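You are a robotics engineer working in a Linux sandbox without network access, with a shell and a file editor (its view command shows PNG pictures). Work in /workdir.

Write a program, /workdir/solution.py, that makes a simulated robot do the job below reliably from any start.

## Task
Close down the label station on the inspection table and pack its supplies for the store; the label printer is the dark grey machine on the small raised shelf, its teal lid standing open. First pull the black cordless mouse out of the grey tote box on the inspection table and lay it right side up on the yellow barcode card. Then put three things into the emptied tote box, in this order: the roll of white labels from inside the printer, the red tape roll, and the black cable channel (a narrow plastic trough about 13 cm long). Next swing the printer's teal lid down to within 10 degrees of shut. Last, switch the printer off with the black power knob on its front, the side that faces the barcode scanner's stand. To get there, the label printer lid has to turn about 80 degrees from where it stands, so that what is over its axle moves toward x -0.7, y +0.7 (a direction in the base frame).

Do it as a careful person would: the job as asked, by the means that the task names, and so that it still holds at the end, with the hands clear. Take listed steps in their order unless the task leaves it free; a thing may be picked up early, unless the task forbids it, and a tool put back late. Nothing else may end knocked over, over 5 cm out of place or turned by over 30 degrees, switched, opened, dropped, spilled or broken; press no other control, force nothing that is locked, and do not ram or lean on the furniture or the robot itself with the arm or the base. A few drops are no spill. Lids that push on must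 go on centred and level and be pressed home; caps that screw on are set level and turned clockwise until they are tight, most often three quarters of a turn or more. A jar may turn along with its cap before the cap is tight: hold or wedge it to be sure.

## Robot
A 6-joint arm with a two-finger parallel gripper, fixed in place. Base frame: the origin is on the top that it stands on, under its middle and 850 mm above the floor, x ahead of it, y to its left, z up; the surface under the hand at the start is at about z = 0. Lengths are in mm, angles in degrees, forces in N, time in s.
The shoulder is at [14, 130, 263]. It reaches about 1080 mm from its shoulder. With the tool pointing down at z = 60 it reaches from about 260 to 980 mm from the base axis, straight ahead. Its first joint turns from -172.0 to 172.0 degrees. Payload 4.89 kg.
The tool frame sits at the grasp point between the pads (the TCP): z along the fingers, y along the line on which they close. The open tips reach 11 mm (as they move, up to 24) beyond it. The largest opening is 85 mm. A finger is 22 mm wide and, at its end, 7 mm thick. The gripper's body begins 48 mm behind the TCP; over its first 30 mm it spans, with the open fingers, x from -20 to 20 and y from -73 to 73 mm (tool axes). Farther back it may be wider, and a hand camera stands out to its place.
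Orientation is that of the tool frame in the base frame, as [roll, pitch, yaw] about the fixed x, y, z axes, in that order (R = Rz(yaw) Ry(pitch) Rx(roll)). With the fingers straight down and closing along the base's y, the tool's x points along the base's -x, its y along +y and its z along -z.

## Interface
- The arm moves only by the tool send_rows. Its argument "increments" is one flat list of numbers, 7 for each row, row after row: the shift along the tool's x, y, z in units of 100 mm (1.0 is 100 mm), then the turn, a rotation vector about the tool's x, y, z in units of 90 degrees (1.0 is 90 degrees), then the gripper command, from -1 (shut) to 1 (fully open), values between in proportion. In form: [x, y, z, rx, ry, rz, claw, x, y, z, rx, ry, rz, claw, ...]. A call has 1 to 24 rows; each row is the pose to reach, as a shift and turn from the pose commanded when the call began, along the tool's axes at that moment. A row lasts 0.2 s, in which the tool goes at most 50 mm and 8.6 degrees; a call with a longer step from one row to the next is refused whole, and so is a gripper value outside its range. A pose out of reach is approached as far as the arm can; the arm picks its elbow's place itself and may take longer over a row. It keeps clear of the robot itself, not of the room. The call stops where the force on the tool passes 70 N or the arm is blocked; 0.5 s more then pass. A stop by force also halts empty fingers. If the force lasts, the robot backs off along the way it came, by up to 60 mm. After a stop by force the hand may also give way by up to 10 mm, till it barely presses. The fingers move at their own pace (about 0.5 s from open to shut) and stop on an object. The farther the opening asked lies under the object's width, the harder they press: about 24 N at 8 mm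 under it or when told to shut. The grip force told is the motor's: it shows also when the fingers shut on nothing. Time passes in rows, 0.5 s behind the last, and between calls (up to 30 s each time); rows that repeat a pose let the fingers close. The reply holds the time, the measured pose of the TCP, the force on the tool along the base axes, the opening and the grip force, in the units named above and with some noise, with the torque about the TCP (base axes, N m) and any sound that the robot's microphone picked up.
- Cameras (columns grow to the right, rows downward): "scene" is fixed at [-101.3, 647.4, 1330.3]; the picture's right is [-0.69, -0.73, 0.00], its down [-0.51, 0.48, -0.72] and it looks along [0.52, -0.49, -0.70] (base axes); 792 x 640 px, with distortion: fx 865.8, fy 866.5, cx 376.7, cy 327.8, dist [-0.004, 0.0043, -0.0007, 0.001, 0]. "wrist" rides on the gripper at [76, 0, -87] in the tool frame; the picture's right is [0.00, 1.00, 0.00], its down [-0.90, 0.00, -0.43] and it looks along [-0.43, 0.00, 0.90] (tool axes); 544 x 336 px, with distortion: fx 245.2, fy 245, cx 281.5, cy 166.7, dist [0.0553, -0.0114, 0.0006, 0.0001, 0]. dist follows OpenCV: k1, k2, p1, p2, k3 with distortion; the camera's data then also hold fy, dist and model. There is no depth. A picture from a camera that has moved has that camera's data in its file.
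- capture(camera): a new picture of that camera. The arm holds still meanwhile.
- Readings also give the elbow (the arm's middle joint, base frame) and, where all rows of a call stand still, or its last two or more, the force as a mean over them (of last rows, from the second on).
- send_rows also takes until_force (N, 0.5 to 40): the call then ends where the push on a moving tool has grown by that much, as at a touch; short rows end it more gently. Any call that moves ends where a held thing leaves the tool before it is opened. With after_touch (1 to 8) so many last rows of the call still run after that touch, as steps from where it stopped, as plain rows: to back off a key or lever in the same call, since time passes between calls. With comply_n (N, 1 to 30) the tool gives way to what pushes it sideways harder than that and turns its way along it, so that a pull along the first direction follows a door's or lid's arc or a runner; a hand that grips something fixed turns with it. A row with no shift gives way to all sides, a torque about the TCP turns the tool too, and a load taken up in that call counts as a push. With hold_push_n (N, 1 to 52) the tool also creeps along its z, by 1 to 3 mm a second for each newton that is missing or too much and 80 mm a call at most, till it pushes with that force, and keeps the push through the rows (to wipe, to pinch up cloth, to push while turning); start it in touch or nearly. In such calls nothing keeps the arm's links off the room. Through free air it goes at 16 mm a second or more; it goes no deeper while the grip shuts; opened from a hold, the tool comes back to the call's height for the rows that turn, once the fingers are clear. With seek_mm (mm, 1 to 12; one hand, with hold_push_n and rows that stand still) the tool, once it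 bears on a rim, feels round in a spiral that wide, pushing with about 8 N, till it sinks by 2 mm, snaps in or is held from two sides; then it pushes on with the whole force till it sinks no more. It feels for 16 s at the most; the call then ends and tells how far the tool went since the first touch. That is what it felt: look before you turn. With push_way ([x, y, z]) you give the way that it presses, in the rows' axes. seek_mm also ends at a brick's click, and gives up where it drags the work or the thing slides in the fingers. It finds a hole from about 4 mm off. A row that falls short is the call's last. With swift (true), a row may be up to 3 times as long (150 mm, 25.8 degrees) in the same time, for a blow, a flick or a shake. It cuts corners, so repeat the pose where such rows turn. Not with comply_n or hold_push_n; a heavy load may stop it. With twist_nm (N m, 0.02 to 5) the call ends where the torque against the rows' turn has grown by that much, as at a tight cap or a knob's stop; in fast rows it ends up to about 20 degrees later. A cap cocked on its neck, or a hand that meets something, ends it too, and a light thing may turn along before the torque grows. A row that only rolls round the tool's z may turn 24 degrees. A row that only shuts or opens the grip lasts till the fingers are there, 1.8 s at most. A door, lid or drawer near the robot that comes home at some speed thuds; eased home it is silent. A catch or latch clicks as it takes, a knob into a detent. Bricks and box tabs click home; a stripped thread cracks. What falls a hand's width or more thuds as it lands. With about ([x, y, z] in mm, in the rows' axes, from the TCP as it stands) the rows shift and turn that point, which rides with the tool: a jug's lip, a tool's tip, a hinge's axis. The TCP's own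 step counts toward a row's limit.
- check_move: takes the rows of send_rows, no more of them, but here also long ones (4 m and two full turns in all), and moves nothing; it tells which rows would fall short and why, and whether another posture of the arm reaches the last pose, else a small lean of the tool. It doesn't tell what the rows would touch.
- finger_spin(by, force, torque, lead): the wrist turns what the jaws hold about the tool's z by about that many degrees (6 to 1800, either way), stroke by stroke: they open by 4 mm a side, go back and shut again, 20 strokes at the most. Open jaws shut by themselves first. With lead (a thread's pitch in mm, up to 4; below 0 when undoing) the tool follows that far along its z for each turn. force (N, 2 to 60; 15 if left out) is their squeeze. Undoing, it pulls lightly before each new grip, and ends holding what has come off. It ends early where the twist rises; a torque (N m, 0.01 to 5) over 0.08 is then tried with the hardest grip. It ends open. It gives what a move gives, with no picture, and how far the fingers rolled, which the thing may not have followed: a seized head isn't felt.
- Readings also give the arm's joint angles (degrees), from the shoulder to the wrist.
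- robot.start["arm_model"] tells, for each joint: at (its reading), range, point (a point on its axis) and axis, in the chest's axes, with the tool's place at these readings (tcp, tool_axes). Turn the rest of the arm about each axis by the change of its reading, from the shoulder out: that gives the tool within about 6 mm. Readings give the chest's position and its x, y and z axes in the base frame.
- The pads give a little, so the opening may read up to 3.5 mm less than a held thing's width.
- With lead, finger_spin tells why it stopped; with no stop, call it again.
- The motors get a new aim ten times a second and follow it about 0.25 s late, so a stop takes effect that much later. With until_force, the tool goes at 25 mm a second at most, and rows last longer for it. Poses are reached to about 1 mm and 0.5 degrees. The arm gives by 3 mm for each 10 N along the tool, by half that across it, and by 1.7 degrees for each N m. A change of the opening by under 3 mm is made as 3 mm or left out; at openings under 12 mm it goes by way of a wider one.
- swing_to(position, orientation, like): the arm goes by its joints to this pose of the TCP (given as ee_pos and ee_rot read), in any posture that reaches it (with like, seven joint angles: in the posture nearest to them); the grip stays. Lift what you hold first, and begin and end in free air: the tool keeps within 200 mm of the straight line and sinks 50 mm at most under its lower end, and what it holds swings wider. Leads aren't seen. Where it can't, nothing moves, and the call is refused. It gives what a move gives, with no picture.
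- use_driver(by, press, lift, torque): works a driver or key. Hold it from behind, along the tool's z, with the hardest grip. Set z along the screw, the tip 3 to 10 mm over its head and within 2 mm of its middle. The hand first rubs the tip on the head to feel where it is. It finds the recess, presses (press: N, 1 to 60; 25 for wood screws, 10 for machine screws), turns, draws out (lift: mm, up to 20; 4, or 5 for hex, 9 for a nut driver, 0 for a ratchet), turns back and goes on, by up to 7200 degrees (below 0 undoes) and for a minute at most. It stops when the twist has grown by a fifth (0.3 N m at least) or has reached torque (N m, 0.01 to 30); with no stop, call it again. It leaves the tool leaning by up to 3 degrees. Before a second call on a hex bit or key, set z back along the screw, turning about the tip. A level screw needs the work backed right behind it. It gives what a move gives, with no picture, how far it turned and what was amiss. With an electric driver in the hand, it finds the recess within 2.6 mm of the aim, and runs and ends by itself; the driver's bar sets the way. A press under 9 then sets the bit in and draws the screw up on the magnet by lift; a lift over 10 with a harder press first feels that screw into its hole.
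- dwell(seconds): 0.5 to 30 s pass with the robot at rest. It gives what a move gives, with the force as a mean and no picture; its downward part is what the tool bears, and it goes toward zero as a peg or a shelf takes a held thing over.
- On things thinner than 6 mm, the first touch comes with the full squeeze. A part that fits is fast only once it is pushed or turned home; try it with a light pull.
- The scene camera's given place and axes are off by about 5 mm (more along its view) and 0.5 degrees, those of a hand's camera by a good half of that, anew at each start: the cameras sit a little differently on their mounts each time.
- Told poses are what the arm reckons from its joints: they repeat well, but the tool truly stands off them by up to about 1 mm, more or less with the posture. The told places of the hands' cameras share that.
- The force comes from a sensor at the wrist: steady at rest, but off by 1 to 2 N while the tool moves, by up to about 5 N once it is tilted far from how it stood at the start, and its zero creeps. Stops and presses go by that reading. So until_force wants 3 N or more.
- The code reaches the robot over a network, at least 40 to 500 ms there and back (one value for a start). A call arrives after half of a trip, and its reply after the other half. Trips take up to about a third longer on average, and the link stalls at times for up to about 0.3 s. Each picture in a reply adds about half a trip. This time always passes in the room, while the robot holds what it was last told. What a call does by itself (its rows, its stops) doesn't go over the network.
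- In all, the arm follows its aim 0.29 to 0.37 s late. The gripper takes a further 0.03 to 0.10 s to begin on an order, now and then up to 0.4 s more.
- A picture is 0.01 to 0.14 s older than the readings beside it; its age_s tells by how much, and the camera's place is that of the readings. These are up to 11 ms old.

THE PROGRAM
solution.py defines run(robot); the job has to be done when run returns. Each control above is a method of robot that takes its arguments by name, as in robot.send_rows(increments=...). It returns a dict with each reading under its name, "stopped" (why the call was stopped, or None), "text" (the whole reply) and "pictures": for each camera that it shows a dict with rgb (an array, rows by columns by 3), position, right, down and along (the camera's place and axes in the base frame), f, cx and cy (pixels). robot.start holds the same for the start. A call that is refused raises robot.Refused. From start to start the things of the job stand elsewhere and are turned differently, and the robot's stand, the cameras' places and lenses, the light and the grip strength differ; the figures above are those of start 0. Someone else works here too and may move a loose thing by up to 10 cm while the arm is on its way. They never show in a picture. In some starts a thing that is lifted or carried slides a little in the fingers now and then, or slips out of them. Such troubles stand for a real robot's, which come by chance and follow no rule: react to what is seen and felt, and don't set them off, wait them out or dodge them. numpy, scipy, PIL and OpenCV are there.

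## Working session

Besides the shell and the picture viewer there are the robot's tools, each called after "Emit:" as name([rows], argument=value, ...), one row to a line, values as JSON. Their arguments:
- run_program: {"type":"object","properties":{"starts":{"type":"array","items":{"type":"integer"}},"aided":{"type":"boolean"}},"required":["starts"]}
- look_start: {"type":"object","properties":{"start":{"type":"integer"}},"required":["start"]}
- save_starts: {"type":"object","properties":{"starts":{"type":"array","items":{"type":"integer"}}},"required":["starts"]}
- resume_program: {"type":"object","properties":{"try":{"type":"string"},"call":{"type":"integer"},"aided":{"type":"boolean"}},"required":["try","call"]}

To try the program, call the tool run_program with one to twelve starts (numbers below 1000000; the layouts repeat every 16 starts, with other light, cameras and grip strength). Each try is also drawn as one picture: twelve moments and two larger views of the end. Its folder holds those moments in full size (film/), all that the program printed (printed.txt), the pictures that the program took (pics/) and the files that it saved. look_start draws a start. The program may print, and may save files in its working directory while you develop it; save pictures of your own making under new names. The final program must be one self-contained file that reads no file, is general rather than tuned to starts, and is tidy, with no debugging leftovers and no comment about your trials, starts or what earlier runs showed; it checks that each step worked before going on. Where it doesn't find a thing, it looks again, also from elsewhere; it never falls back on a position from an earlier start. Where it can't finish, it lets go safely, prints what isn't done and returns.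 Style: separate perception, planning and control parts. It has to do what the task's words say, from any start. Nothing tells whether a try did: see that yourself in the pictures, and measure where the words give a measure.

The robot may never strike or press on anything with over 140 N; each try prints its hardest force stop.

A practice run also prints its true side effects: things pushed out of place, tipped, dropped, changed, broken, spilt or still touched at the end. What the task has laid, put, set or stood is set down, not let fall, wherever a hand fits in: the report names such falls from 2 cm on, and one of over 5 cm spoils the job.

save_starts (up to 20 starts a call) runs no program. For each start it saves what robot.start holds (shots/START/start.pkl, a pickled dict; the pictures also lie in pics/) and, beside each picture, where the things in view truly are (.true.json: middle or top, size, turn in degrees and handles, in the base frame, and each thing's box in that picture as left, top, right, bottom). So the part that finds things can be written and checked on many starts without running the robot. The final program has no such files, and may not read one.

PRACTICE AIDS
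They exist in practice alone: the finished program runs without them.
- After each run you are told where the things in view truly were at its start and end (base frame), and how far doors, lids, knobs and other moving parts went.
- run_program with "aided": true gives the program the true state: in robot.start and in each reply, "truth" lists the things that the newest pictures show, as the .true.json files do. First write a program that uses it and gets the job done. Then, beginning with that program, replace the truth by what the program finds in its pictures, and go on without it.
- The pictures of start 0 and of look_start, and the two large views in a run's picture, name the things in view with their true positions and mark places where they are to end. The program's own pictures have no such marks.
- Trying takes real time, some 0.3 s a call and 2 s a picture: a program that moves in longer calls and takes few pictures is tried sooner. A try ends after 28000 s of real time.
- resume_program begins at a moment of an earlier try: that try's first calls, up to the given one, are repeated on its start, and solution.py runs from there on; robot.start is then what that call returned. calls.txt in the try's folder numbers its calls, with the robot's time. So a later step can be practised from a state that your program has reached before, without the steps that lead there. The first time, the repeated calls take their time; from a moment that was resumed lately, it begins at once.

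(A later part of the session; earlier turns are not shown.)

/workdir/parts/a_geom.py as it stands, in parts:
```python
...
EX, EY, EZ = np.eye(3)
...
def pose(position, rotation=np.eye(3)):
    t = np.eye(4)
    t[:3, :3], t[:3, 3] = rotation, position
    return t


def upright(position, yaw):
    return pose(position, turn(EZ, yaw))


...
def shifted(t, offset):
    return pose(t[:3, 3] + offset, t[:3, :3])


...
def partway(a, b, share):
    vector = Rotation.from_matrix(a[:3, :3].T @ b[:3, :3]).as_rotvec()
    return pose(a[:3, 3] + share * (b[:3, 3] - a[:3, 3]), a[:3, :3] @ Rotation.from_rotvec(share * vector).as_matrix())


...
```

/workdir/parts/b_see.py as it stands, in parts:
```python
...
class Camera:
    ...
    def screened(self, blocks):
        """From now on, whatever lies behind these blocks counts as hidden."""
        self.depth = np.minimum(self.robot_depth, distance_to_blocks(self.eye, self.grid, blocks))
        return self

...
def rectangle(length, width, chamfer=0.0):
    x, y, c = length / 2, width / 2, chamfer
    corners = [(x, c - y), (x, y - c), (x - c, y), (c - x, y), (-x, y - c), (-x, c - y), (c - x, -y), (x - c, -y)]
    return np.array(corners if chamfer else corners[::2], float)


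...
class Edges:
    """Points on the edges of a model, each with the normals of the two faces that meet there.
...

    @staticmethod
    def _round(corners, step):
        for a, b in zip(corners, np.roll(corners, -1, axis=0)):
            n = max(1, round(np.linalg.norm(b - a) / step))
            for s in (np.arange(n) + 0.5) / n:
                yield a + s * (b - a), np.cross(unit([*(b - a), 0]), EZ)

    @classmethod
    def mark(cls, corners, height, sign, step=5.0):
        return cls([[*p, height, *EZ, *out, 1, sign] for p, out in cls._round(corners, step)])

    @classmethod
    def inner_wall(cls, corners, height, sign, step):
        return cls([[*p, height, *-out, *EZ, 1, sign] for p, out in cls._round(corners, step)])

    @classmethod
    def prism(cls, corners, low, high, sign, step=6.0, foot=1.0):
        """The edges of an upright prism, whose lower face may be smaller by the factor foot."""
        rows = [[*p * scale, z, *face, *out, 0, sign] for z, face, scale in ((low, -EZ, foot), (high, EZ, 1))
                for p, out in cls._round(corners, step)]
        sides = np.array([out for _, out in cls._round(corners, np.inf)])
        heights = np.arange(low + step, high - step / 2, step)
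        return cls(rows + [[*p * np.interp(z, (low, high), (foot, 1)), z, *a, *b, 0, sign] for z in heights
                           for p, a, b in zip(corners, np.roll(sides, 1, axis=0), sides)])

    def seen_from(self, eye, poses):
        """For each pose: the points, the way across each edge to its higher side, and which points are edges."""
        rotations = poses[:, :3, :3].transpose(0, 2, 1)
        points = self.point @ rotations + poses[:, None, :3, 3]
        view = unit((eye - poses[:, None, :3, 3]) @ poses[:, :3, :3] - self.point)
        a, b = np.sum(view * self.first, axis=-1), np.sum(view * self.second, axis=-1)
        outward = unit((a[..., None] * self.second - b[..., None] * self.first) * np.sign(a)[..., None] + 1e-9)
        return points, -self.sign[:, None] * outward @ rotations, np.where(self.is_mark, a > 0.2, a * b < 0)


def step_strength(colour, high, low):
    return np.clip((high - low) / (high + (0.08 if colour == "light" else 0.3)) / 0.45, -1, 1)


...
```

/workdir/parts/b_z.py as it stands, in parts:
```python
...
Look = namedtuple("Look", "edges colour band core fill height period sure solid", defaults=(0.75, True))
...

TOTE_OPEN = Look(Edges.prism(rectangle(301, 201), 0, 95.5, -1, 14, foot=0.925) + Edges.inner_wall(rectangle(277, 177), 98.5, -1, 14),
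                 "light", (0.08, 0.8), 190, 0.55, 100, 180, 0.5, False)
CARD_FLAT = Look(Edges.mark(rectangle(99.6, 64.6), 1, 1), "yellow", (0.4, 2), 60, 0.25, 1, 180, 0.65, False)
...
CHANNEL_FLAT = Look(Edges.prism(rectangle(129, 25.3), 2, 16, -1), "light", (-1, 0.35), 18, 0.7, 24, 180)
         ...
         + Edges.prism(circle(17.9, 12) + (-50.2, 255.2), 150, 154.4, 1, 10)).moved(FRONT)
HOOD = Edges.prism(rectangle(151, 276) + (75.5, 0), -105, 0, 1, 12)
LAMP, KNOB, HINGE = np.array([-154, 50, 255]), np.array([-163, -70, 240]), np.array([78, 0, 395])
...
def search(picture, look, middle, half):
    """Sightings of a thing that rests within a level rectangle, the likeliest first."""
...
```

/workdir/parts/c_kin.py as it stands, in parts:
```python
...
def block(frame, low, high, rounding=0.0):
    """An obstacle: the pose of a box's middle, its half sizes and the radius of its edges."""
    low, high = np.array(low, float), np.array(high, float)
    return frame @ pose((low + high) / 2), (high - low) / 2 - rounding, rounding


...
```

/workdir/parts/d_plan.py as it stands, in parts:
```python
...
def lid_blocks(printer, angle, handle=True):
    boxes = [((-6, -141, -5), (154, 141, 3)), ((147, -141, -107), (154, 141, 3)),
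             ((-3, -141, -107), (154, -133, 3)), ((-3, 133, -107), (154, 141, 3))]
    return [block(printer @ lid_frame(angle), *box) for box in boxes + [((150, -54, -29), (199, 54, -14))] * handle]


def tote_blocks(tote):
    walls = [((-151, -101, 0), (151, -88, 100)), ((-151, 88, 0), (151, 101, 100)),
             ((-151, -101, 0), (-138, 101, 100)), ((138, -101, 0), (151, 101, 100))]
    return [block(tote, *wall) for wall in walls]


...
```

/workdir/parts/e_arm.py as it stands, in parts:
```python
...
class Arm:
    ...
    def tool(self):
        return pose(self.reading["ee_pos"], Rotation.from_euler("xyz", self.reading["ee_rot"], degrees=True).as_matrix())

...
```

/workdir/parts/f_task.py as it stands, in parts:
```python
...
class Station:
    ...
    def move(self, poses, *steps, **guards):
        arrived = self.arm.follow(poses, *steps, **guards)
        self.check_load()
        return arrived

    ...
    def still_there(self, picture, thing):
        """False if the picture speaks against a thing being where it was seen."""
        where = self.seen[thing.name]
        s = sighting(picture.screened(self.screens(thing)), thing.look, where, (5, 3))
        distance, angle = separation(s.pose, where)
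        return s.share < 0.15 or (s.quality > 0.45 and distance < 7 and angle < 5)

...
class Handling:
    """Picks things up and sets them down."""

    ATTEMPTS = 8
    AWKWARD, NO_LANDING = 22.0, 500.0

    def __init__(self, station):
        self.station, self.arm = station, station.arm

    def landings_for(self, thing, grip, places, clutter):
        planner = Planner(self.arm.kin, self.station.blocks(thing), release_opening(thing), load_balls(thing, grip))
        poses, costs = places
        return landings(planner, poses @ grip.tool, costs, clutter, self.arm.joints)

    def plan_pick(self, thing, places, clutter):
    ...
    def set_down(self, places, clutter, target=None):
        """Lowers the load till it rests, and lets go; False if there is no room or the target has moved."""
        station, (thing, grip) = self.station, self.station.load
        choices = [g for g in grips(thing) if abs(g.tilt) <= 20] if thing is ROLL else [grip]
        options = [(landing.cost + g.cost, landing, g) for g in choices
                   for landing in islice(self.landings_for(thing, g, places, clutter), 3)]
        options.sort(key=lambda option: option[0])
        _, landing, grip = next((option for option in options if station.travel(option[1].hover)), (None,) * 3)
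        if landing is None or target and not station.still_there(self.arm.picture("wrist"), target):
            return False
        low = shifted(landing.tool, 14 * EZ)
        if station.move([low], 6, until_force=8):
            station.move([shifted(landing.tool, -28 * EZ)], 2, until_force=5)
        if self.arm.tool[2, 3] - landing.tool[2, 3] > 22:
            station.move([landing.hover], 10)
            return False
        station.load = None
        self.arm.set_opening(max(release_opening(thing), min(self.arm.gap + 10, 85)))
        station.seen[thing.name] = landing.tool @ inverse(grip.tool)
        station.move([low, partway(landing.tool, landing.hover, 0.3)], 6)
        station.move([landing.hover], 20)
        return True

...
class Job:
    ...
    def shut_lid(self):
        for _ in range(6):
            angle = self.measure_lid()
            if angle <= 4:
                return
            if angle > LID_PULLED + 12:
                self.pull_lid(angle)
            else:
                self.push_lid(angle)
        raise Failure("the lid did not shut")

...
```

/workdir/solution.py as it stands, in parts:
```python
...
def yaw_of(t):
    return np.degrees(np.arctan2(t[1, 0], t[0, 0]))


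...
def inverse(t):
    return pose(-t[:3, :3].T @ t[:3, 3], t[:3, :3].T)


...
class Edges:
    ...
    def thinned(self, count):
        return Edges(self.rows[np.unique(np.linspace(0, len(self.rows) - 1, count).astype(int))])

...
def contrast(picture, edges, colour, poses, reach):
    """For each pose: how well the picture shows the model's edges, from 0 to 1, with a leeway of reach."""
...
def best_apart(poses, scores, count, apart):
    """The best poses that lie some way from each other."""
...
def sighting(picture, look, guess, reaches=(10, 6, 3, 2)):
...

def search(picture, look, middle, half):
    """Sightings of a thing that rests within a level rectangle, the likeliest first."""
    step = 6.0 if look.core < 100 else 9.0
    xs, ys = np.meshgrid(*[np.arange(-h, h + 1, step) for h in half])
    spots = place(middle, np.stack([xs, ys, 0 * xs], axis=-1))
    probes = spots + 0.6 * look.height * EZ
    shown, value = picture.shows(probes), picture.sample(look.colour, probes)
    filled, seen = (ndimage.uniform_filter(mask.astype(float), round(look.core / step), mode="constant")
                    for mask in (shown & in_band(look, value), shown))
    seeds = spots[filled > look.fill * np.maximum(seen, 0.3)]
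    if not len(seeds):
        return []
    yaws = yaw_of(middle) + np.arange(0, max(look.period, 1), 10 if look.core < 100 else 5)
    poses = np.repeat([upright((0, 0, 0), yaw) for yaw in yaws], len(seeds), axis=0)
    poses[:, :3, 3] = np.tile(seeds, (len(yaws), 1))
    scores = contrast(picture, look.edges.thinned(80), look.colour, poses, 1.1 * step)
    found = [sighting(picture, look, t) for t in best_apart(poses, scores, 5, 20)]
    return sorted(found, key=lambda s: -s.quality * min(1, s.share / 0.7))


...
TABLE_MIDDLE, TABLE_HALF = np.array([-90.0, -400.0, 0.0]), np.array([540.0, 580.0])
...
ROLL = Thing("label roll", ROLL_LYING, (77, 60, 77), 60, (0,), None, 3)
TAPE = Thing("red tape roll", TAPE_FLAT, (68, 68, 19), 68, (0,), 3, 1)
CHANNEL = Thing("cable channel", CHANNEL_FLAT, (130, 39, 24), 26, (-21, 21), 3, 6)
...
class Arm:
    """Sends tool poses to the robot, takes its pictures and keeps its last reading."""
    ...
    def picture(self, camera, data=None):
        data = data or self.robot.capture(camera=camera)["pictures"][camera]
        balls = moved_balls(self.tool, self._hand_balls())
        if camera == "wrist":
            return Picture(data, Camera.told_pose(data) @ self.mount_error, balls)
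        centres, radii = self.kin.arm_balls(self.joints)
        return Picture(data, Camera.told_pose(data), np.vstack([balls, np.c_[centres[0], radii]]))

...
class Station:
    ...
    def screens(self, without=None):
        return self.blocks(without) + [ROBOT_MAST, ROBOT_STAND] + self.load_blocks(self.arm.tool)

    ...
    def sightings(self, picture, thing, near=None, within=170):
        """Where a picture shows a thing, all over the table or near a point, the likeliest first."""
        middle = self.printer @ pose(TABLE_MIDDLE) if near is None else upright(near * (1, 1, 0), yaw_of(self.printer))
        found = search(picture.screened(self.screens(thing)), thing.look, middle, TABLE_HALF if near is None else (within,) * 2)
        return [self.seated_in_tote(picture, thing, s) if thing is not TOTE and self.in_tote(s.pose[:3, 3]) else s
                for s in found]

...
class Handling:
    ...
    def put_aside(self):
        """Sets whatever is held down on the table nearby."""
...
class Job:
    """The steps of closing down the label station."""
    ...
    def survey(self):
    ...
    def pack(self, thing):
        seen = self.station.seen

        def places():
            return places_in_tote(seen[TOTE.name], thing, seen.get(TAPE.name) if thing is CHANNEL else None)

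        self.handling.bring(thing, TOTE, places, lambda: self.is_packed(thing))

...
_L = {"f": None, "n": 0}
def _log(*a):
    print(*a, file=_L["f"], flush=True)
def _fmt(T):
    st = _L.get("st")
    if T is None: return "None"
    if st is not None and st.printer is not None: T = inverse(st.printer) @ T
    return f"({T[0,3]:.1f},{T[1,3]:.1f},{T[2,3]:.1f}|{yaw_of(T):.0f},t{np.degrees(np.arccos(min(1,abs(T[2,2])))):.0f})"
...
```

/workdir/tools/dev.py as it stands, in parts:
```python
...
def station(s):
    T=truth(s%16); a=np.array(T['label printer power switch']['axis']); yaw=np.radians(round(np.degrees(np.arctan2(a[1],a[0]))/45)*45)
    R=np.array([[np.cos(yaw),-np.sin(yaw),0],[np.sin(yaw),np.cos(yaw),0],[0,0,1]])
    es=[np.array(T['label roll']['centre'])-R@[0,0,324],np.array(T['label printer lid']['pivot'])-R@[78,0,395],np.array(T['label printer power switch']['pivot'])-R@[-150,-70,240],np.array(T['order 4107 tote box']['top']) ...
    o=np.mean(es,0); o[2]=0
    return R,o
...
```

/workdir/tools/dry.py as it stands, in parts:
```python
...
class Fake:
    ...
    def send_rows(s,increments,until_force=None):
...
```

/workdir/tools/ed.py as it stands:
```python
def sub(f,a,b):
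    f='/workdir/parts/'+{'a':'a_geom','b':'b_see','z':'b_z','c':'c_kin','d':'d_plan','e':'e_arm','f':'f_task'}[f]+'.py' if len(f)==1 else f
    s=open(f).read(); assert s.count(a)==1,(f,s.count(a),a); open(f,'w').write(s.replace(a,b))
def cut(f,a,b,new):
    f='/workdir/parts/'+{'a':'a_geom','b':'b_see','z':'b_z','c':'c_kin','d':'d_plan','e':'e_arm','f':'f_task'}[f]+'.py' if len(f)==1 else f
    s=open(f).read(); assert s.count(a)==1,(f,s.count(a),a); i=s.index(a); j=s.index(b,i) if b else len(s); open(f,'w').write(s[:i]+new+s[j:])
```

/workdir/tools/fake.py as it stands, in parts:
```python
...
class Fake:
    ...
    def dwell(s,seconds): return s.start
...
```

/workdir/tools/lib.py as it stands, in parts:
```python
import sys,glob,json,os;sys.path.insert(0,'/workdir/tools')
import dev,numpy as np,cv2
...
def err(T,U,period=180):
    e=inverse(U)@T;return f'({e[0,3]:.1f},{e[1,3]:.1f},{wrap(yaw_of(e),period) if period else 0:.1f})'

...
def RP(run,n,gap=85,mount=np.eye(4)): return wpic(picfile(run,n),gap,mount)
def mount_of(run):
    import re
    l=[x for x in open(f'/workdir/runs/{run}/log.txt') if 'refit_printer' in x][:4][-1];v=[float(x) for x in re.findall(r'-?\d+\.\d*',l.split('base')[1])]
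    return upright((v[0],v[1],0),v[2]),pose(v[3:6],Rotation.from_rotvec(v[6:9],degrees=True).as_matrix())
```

View /workdir/view/a.png

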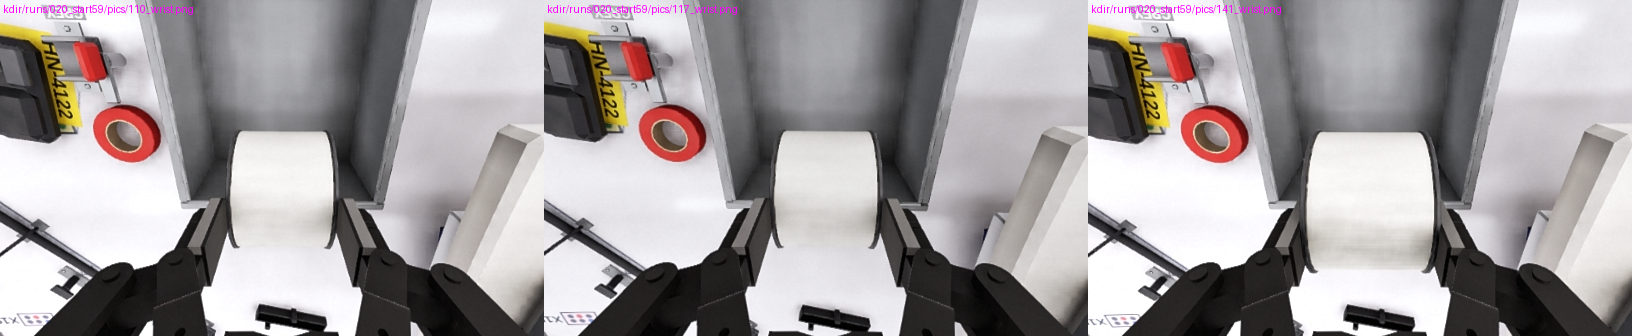

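```bash
cd /workdir && cp -r parts /tmp/parts_020 && cat > /tmp/e.py <<'E'
import sys;sys.path.insert(0,'/workdir/tools')
from ed import *
sub('z','HOOD = Edges.prism(rectangle(151, 276) + (75.5, 0), -105, 0, 1, 12)','HOOD = Edges.prism(rectangle(156, 276) + (78, 0), -108, 0, 1, 12)')
cut('d','    boxes = [((-6, -141, -5)','    return [block(printer @ lid_frame','''    boxes = [((-6, -141, -5), (157, 141, 3)), ((147, -141, -107), (157, 141, 3)),
             ((-3, -141, -107), (157, -133, 3)), ((-3, 133, -107), (157, 141, 3))]
''')
sub('f','if angle <= 4:','if angle <= 6:')
cut('b','''    @classmethod
    def inner_wall''','    def seen_from','''    @classmethod
    def prism(cls, corners, low, high, sign, step=6.0):
        rows = [[*p, z, *face, *out, 0, sign] for z, face in ((low, -EZ), (high, EZ)) for p, out in cls._round(corners, step)]
        sides = np.array([out for _, out in cls._round(corners, np.inf)])
        return cls(rows + [[*p, z, *a, *b, 0, sign] for z in np.arange(low + step, high - step / 2, step)
                           for p, a, b in zip(corners, np.roll(sides, 1, axis=0), sides)])

    def tapered(self, slope):
        """The same box with its walls drawn in toward its foot."""
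        rows = self.rows.copy()
        rows[:, :2] -= slope * (self.point[:, 2].max() - self.point[:, 2:]) * (self.first + self.second)[:, :2]
        rows[:, [5, 8]] -= slope * (rows[:, [5, 8]] == 0)
        return Edges(rows)

''')
cut('z','TOTE_OPEN = ','                 "light", (0.08','TOTE_OPEN = Look(Edges.prism(rectangle(300, 200), 0, 97.5, -1, 14).tapered(0.077) + Edges.mark(rectangle(276.4, 176.6), 100, -1, 14),\n')
sub('f','landing.tool[2, 3] > 22:','landing.tool[2, 3] > self.LONGEST_SLIDE:')
sub('f','    AWKWARD, NO_LANDING = 22.0, 500.0\n','    AWKWARD, NO_LANDING = 22.0, 500.0\n    LONGEST_SLIDE = 35.0\n')
sub('f','''        station.move([low, partway(landing.tool, landing.hover, 0.3)], 6)
''','''        station.move([shifted(self.arm.tool, 12 * EZ), partway(landing.tool, landing.hover, 0.4)], 6)
''')
sub('f','''        low = shifted(landing.tool, 14 * EZ)
        if station.move([low], 6, until_force=8):
''','''        if station.move([shifted(landing.tool, 14 * EZ)], 6, until_force=8):
''')
sub('f','s.quality > 0.45 and distance < 7','s.quality > 0.44 and distance < 7')
sub('b','''                     "red":''','''                     "value": np.minimum(np.maximum((r + g + b) / 3, r), 1.3),
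                     "red":''')
sub('b','(0.08 if colour == "light" else 0.3)','(0.08 if colour in ("light", "value") else 0.3)')
E
python3 /tmp/e.py && cat > /tmp/ch.py <<'E'
import sys,re;sys.path.insert(0,'/workdir/tools')
from lib import *
S,m=mount_of('020_start48')
for n in (135,137):
    p=RP('020_start48',n,38,m).screened(tote_blocks(S@upright((-259.7,-283.5,0),0)))
    for col in ('light','value'):
        for z in (4,23):
            look=CHANNEL_FLAT._replace(colour=col)
            print(n,col,z,[(err(s.pose,S),round(s.quality,2),round(s.share,2)) for s in search(p,look,S@pose((-260,-285,z)),(170,170))[:3]])
E
python3 /tmp/ch.py
```

```text
135 light 4 [('(-342.4,-287.4,59.5)', 0.84, 1.0), ('(-366.2,-327.3,59.1)', 0.58, 0.81), ('(-367.0,-307.3,45.8)', 0.49, 0.81)]
135 light 23 [('(-338.5,-286.8,59.4)', 0.93, 1.0), ('(-367.8,-336.0,59.8)', 0.57, 0.74), ('(-356.4,-317.1,59.0)', 0.57, 0.93)]
135 value 4 [('(-342.8,-287.6,59.1)', 0.87, 1.0), ('(-371.0,-335.7,60.8)', 0.62, 0.74), ('(-360.5,-310.5,55.0)', 0.48, 0.94)]
135 value 23 [('(-338.7,-286.7,59.2)', 0.94, 1.0), ('(-367.4,-335.1,59.3)', 0.65, 0.74), ('(-355.3,-344.6,-49.2)', 0.63, 0.67)]
137 light 4 [('(-317.7,-245.8,82.4)', 0.62, 0.72), ('(-355.1,-315.3,58.3)', 0.52, 0.92), ('(-367.6,-337.8,64.8)', 0.52, 0.73)]
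137 light 23 [('(-337.8,-287.1,59.3)', 0.87, 1.0), ('(-324.7,-264.1,76.5)', 0.61, 0.85), ('(-369.3,-337.6,56.5)', 0.54, 0.71)]
137 value 4 [('(-352.8,-313.5,59.2)', 0.49, 0.98), ('(-368.1,-337.4,56.0)', 0.48, 0.71), ('(-297.7,-219.5,59.3)', 0.5, 0.67)]
137 value 23 [('(-337.8,-287.1,59.4)', 0.9, 1.0), ('(-369.0,-337.5,56.4)', 0.54, 0.73), ('(-386.6,-311.4,-70.7)', 0.48, 0.74)]
```

```bash
cd /workdir && cat > /tmp/e.py <<'E'
import sys;sys.path.insert(0,'/workdir/tools')
from ed import *
sub('b','''                     "value": np.minimum(np.maximum((r + g + b) / 3, r), 1.3),
''','')
sub('b','(0.08 if colour in ("light", "value") else 0.3)','(0.08 if colour == "light" else 0.3)')
sub('f','''        found = search(picture.screened(self.screens(thing)), thing.look, middle, TABLE_HALF if near is None else (within,) * 2)
''','''        found = search(picture.screened(self.screens(thing)), thing.look, middle, TABLE_HALF if near is None else (within,) * 2,
                       [self.seen[thing.name]] if thing.name in self.seen else [])
''')
sub('z','def search(picture, look, middle, half):','def search(picture, look, middle, half, guesses=()):')
cut('z','''    if not len(seeds):
        return []
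''','    return sorted(found','''    if len(seeds):
        yaws = yaw_of(middle) + np.arange(0, max(look.period, 1), 10 if look.core < 100 else 5)
        poses = np.repeat([upright((0, 0, 0), yaw) for yaw in yaws], len(seeds), axis=0)
        poses[:, :3, 3] = np.tile(seeds, (len(yaws), 1))
        guesses = [*guesses, *best_apart(poses, contrast(picture, look.edges.thinned(80), look.colour, poses, 1.1 * step), 5, 20)]
    found = [sighting(picture, look, t) for t in guesses]
''')
E
python3 /tmp/e.py; cat tools/exp.sh tools/build.sh; cat > tools/stress.py <<'E'


# ---- stress test: deliberate drops, for practising recovery
_rng = np.random.default_rng(int(_time.time()))
_D = {"left": None, "done": set()}
_ROWS = {"mouse": 75, "label roll": 105, "red tape roll": 65, "cable channel": 75}
_plain_send = Arm._send
def _dropping_send(s, poses, **g):
    st = _L["st"]
    if st.load and st.load[0].name not in _D["done"] and s.gap > 10:
        if _D["left"] is None: _D["left"] = int(_rng.integers(8, _ROWS[st.load[0].name]))
        if _D["left"] < len(poses):
            k = _D["left"]; name = st.load[0].name; _D["done"].add(name); _D["left"] = None
            here, rows = inverse(s.tool), []
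            for i, step in enumerate(here @ t for t in poses[:k + 3]):
                rows += [*step[:3, 3] / 100, *Rotation.from_matrix(step[:3, :3]).as_rotvec(degrees=True) / 90, -1 if i < k else min(85, s.gap + 5) / 42.5 - 1]
            s.reading = s.robot.send_rows(increments=[float(v) for v in rows]); _L["n"] += 1
            _log(f"[{_L['n']}] DROP {name} at {_fmt(poses[k])}")
            s.reading = s.robot.dwell(seconds=1); _L["n"] += 1
            _plain_send(s, [s.tool] * 3)
            return False
        _D["left"] -= len(poses)
    return _plain_send(s, poses, **g)
Arm._send = _dropping_send
def _run(robot):
    job = Job(robot); st = job.station; job.survey(); out = []
    for name, step in (("mouse", job.lay_mouse_on_card), ("roll", lambda: job.pack(ROLL)), ("tape", lambda: job.pack(TAPE)), ("channel", lambda: job.pack(CHANNEL))):
        _D["left"] = None
        try:
            step(); out.append(name + " ok")
        except Failure as e:
            out.append(f"{name} FAILED {e}"); _log(f"[{_L['n']}] FAILED {name} {e}")
            if st.load: job.handling.put_aside()
    print("; ".join(out)); _log("RESULT", "; ".join(out))
E
tools/exp.sh tools/stress.py; tail -5 solution.py; python3 tools/dry.py 2>&1 | tail -3
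```

```text
#!/bin/bash
# usage: exp.sh file  -> solution.py = library + devlog + experiment
cd /workdir; cat parts/[a-z]_*.py tools/devlog.py $1 > solution.py; python -m py_compile solution.py && rm -rf __pycache__
#!/bin/bash
cd /workdir; cat parts/[a-z]_*.py > solution.py; [ "$1" = final ] || cat tools/devlog.py >> solution.py; python -m py_compile solution.py && rm -rf __pycache__; wc -l solution.py
            step(); out.append(name + " ok")
        except Failure as e:
            out.append(f"{name} FAILED {e}"); _log(f"[{_L['n']}] FAILED {name} {e}")
            if st.load: job.handling.put_aside()
    print("; ".join(out)); _log("RESULT", "; ".join(out))
```

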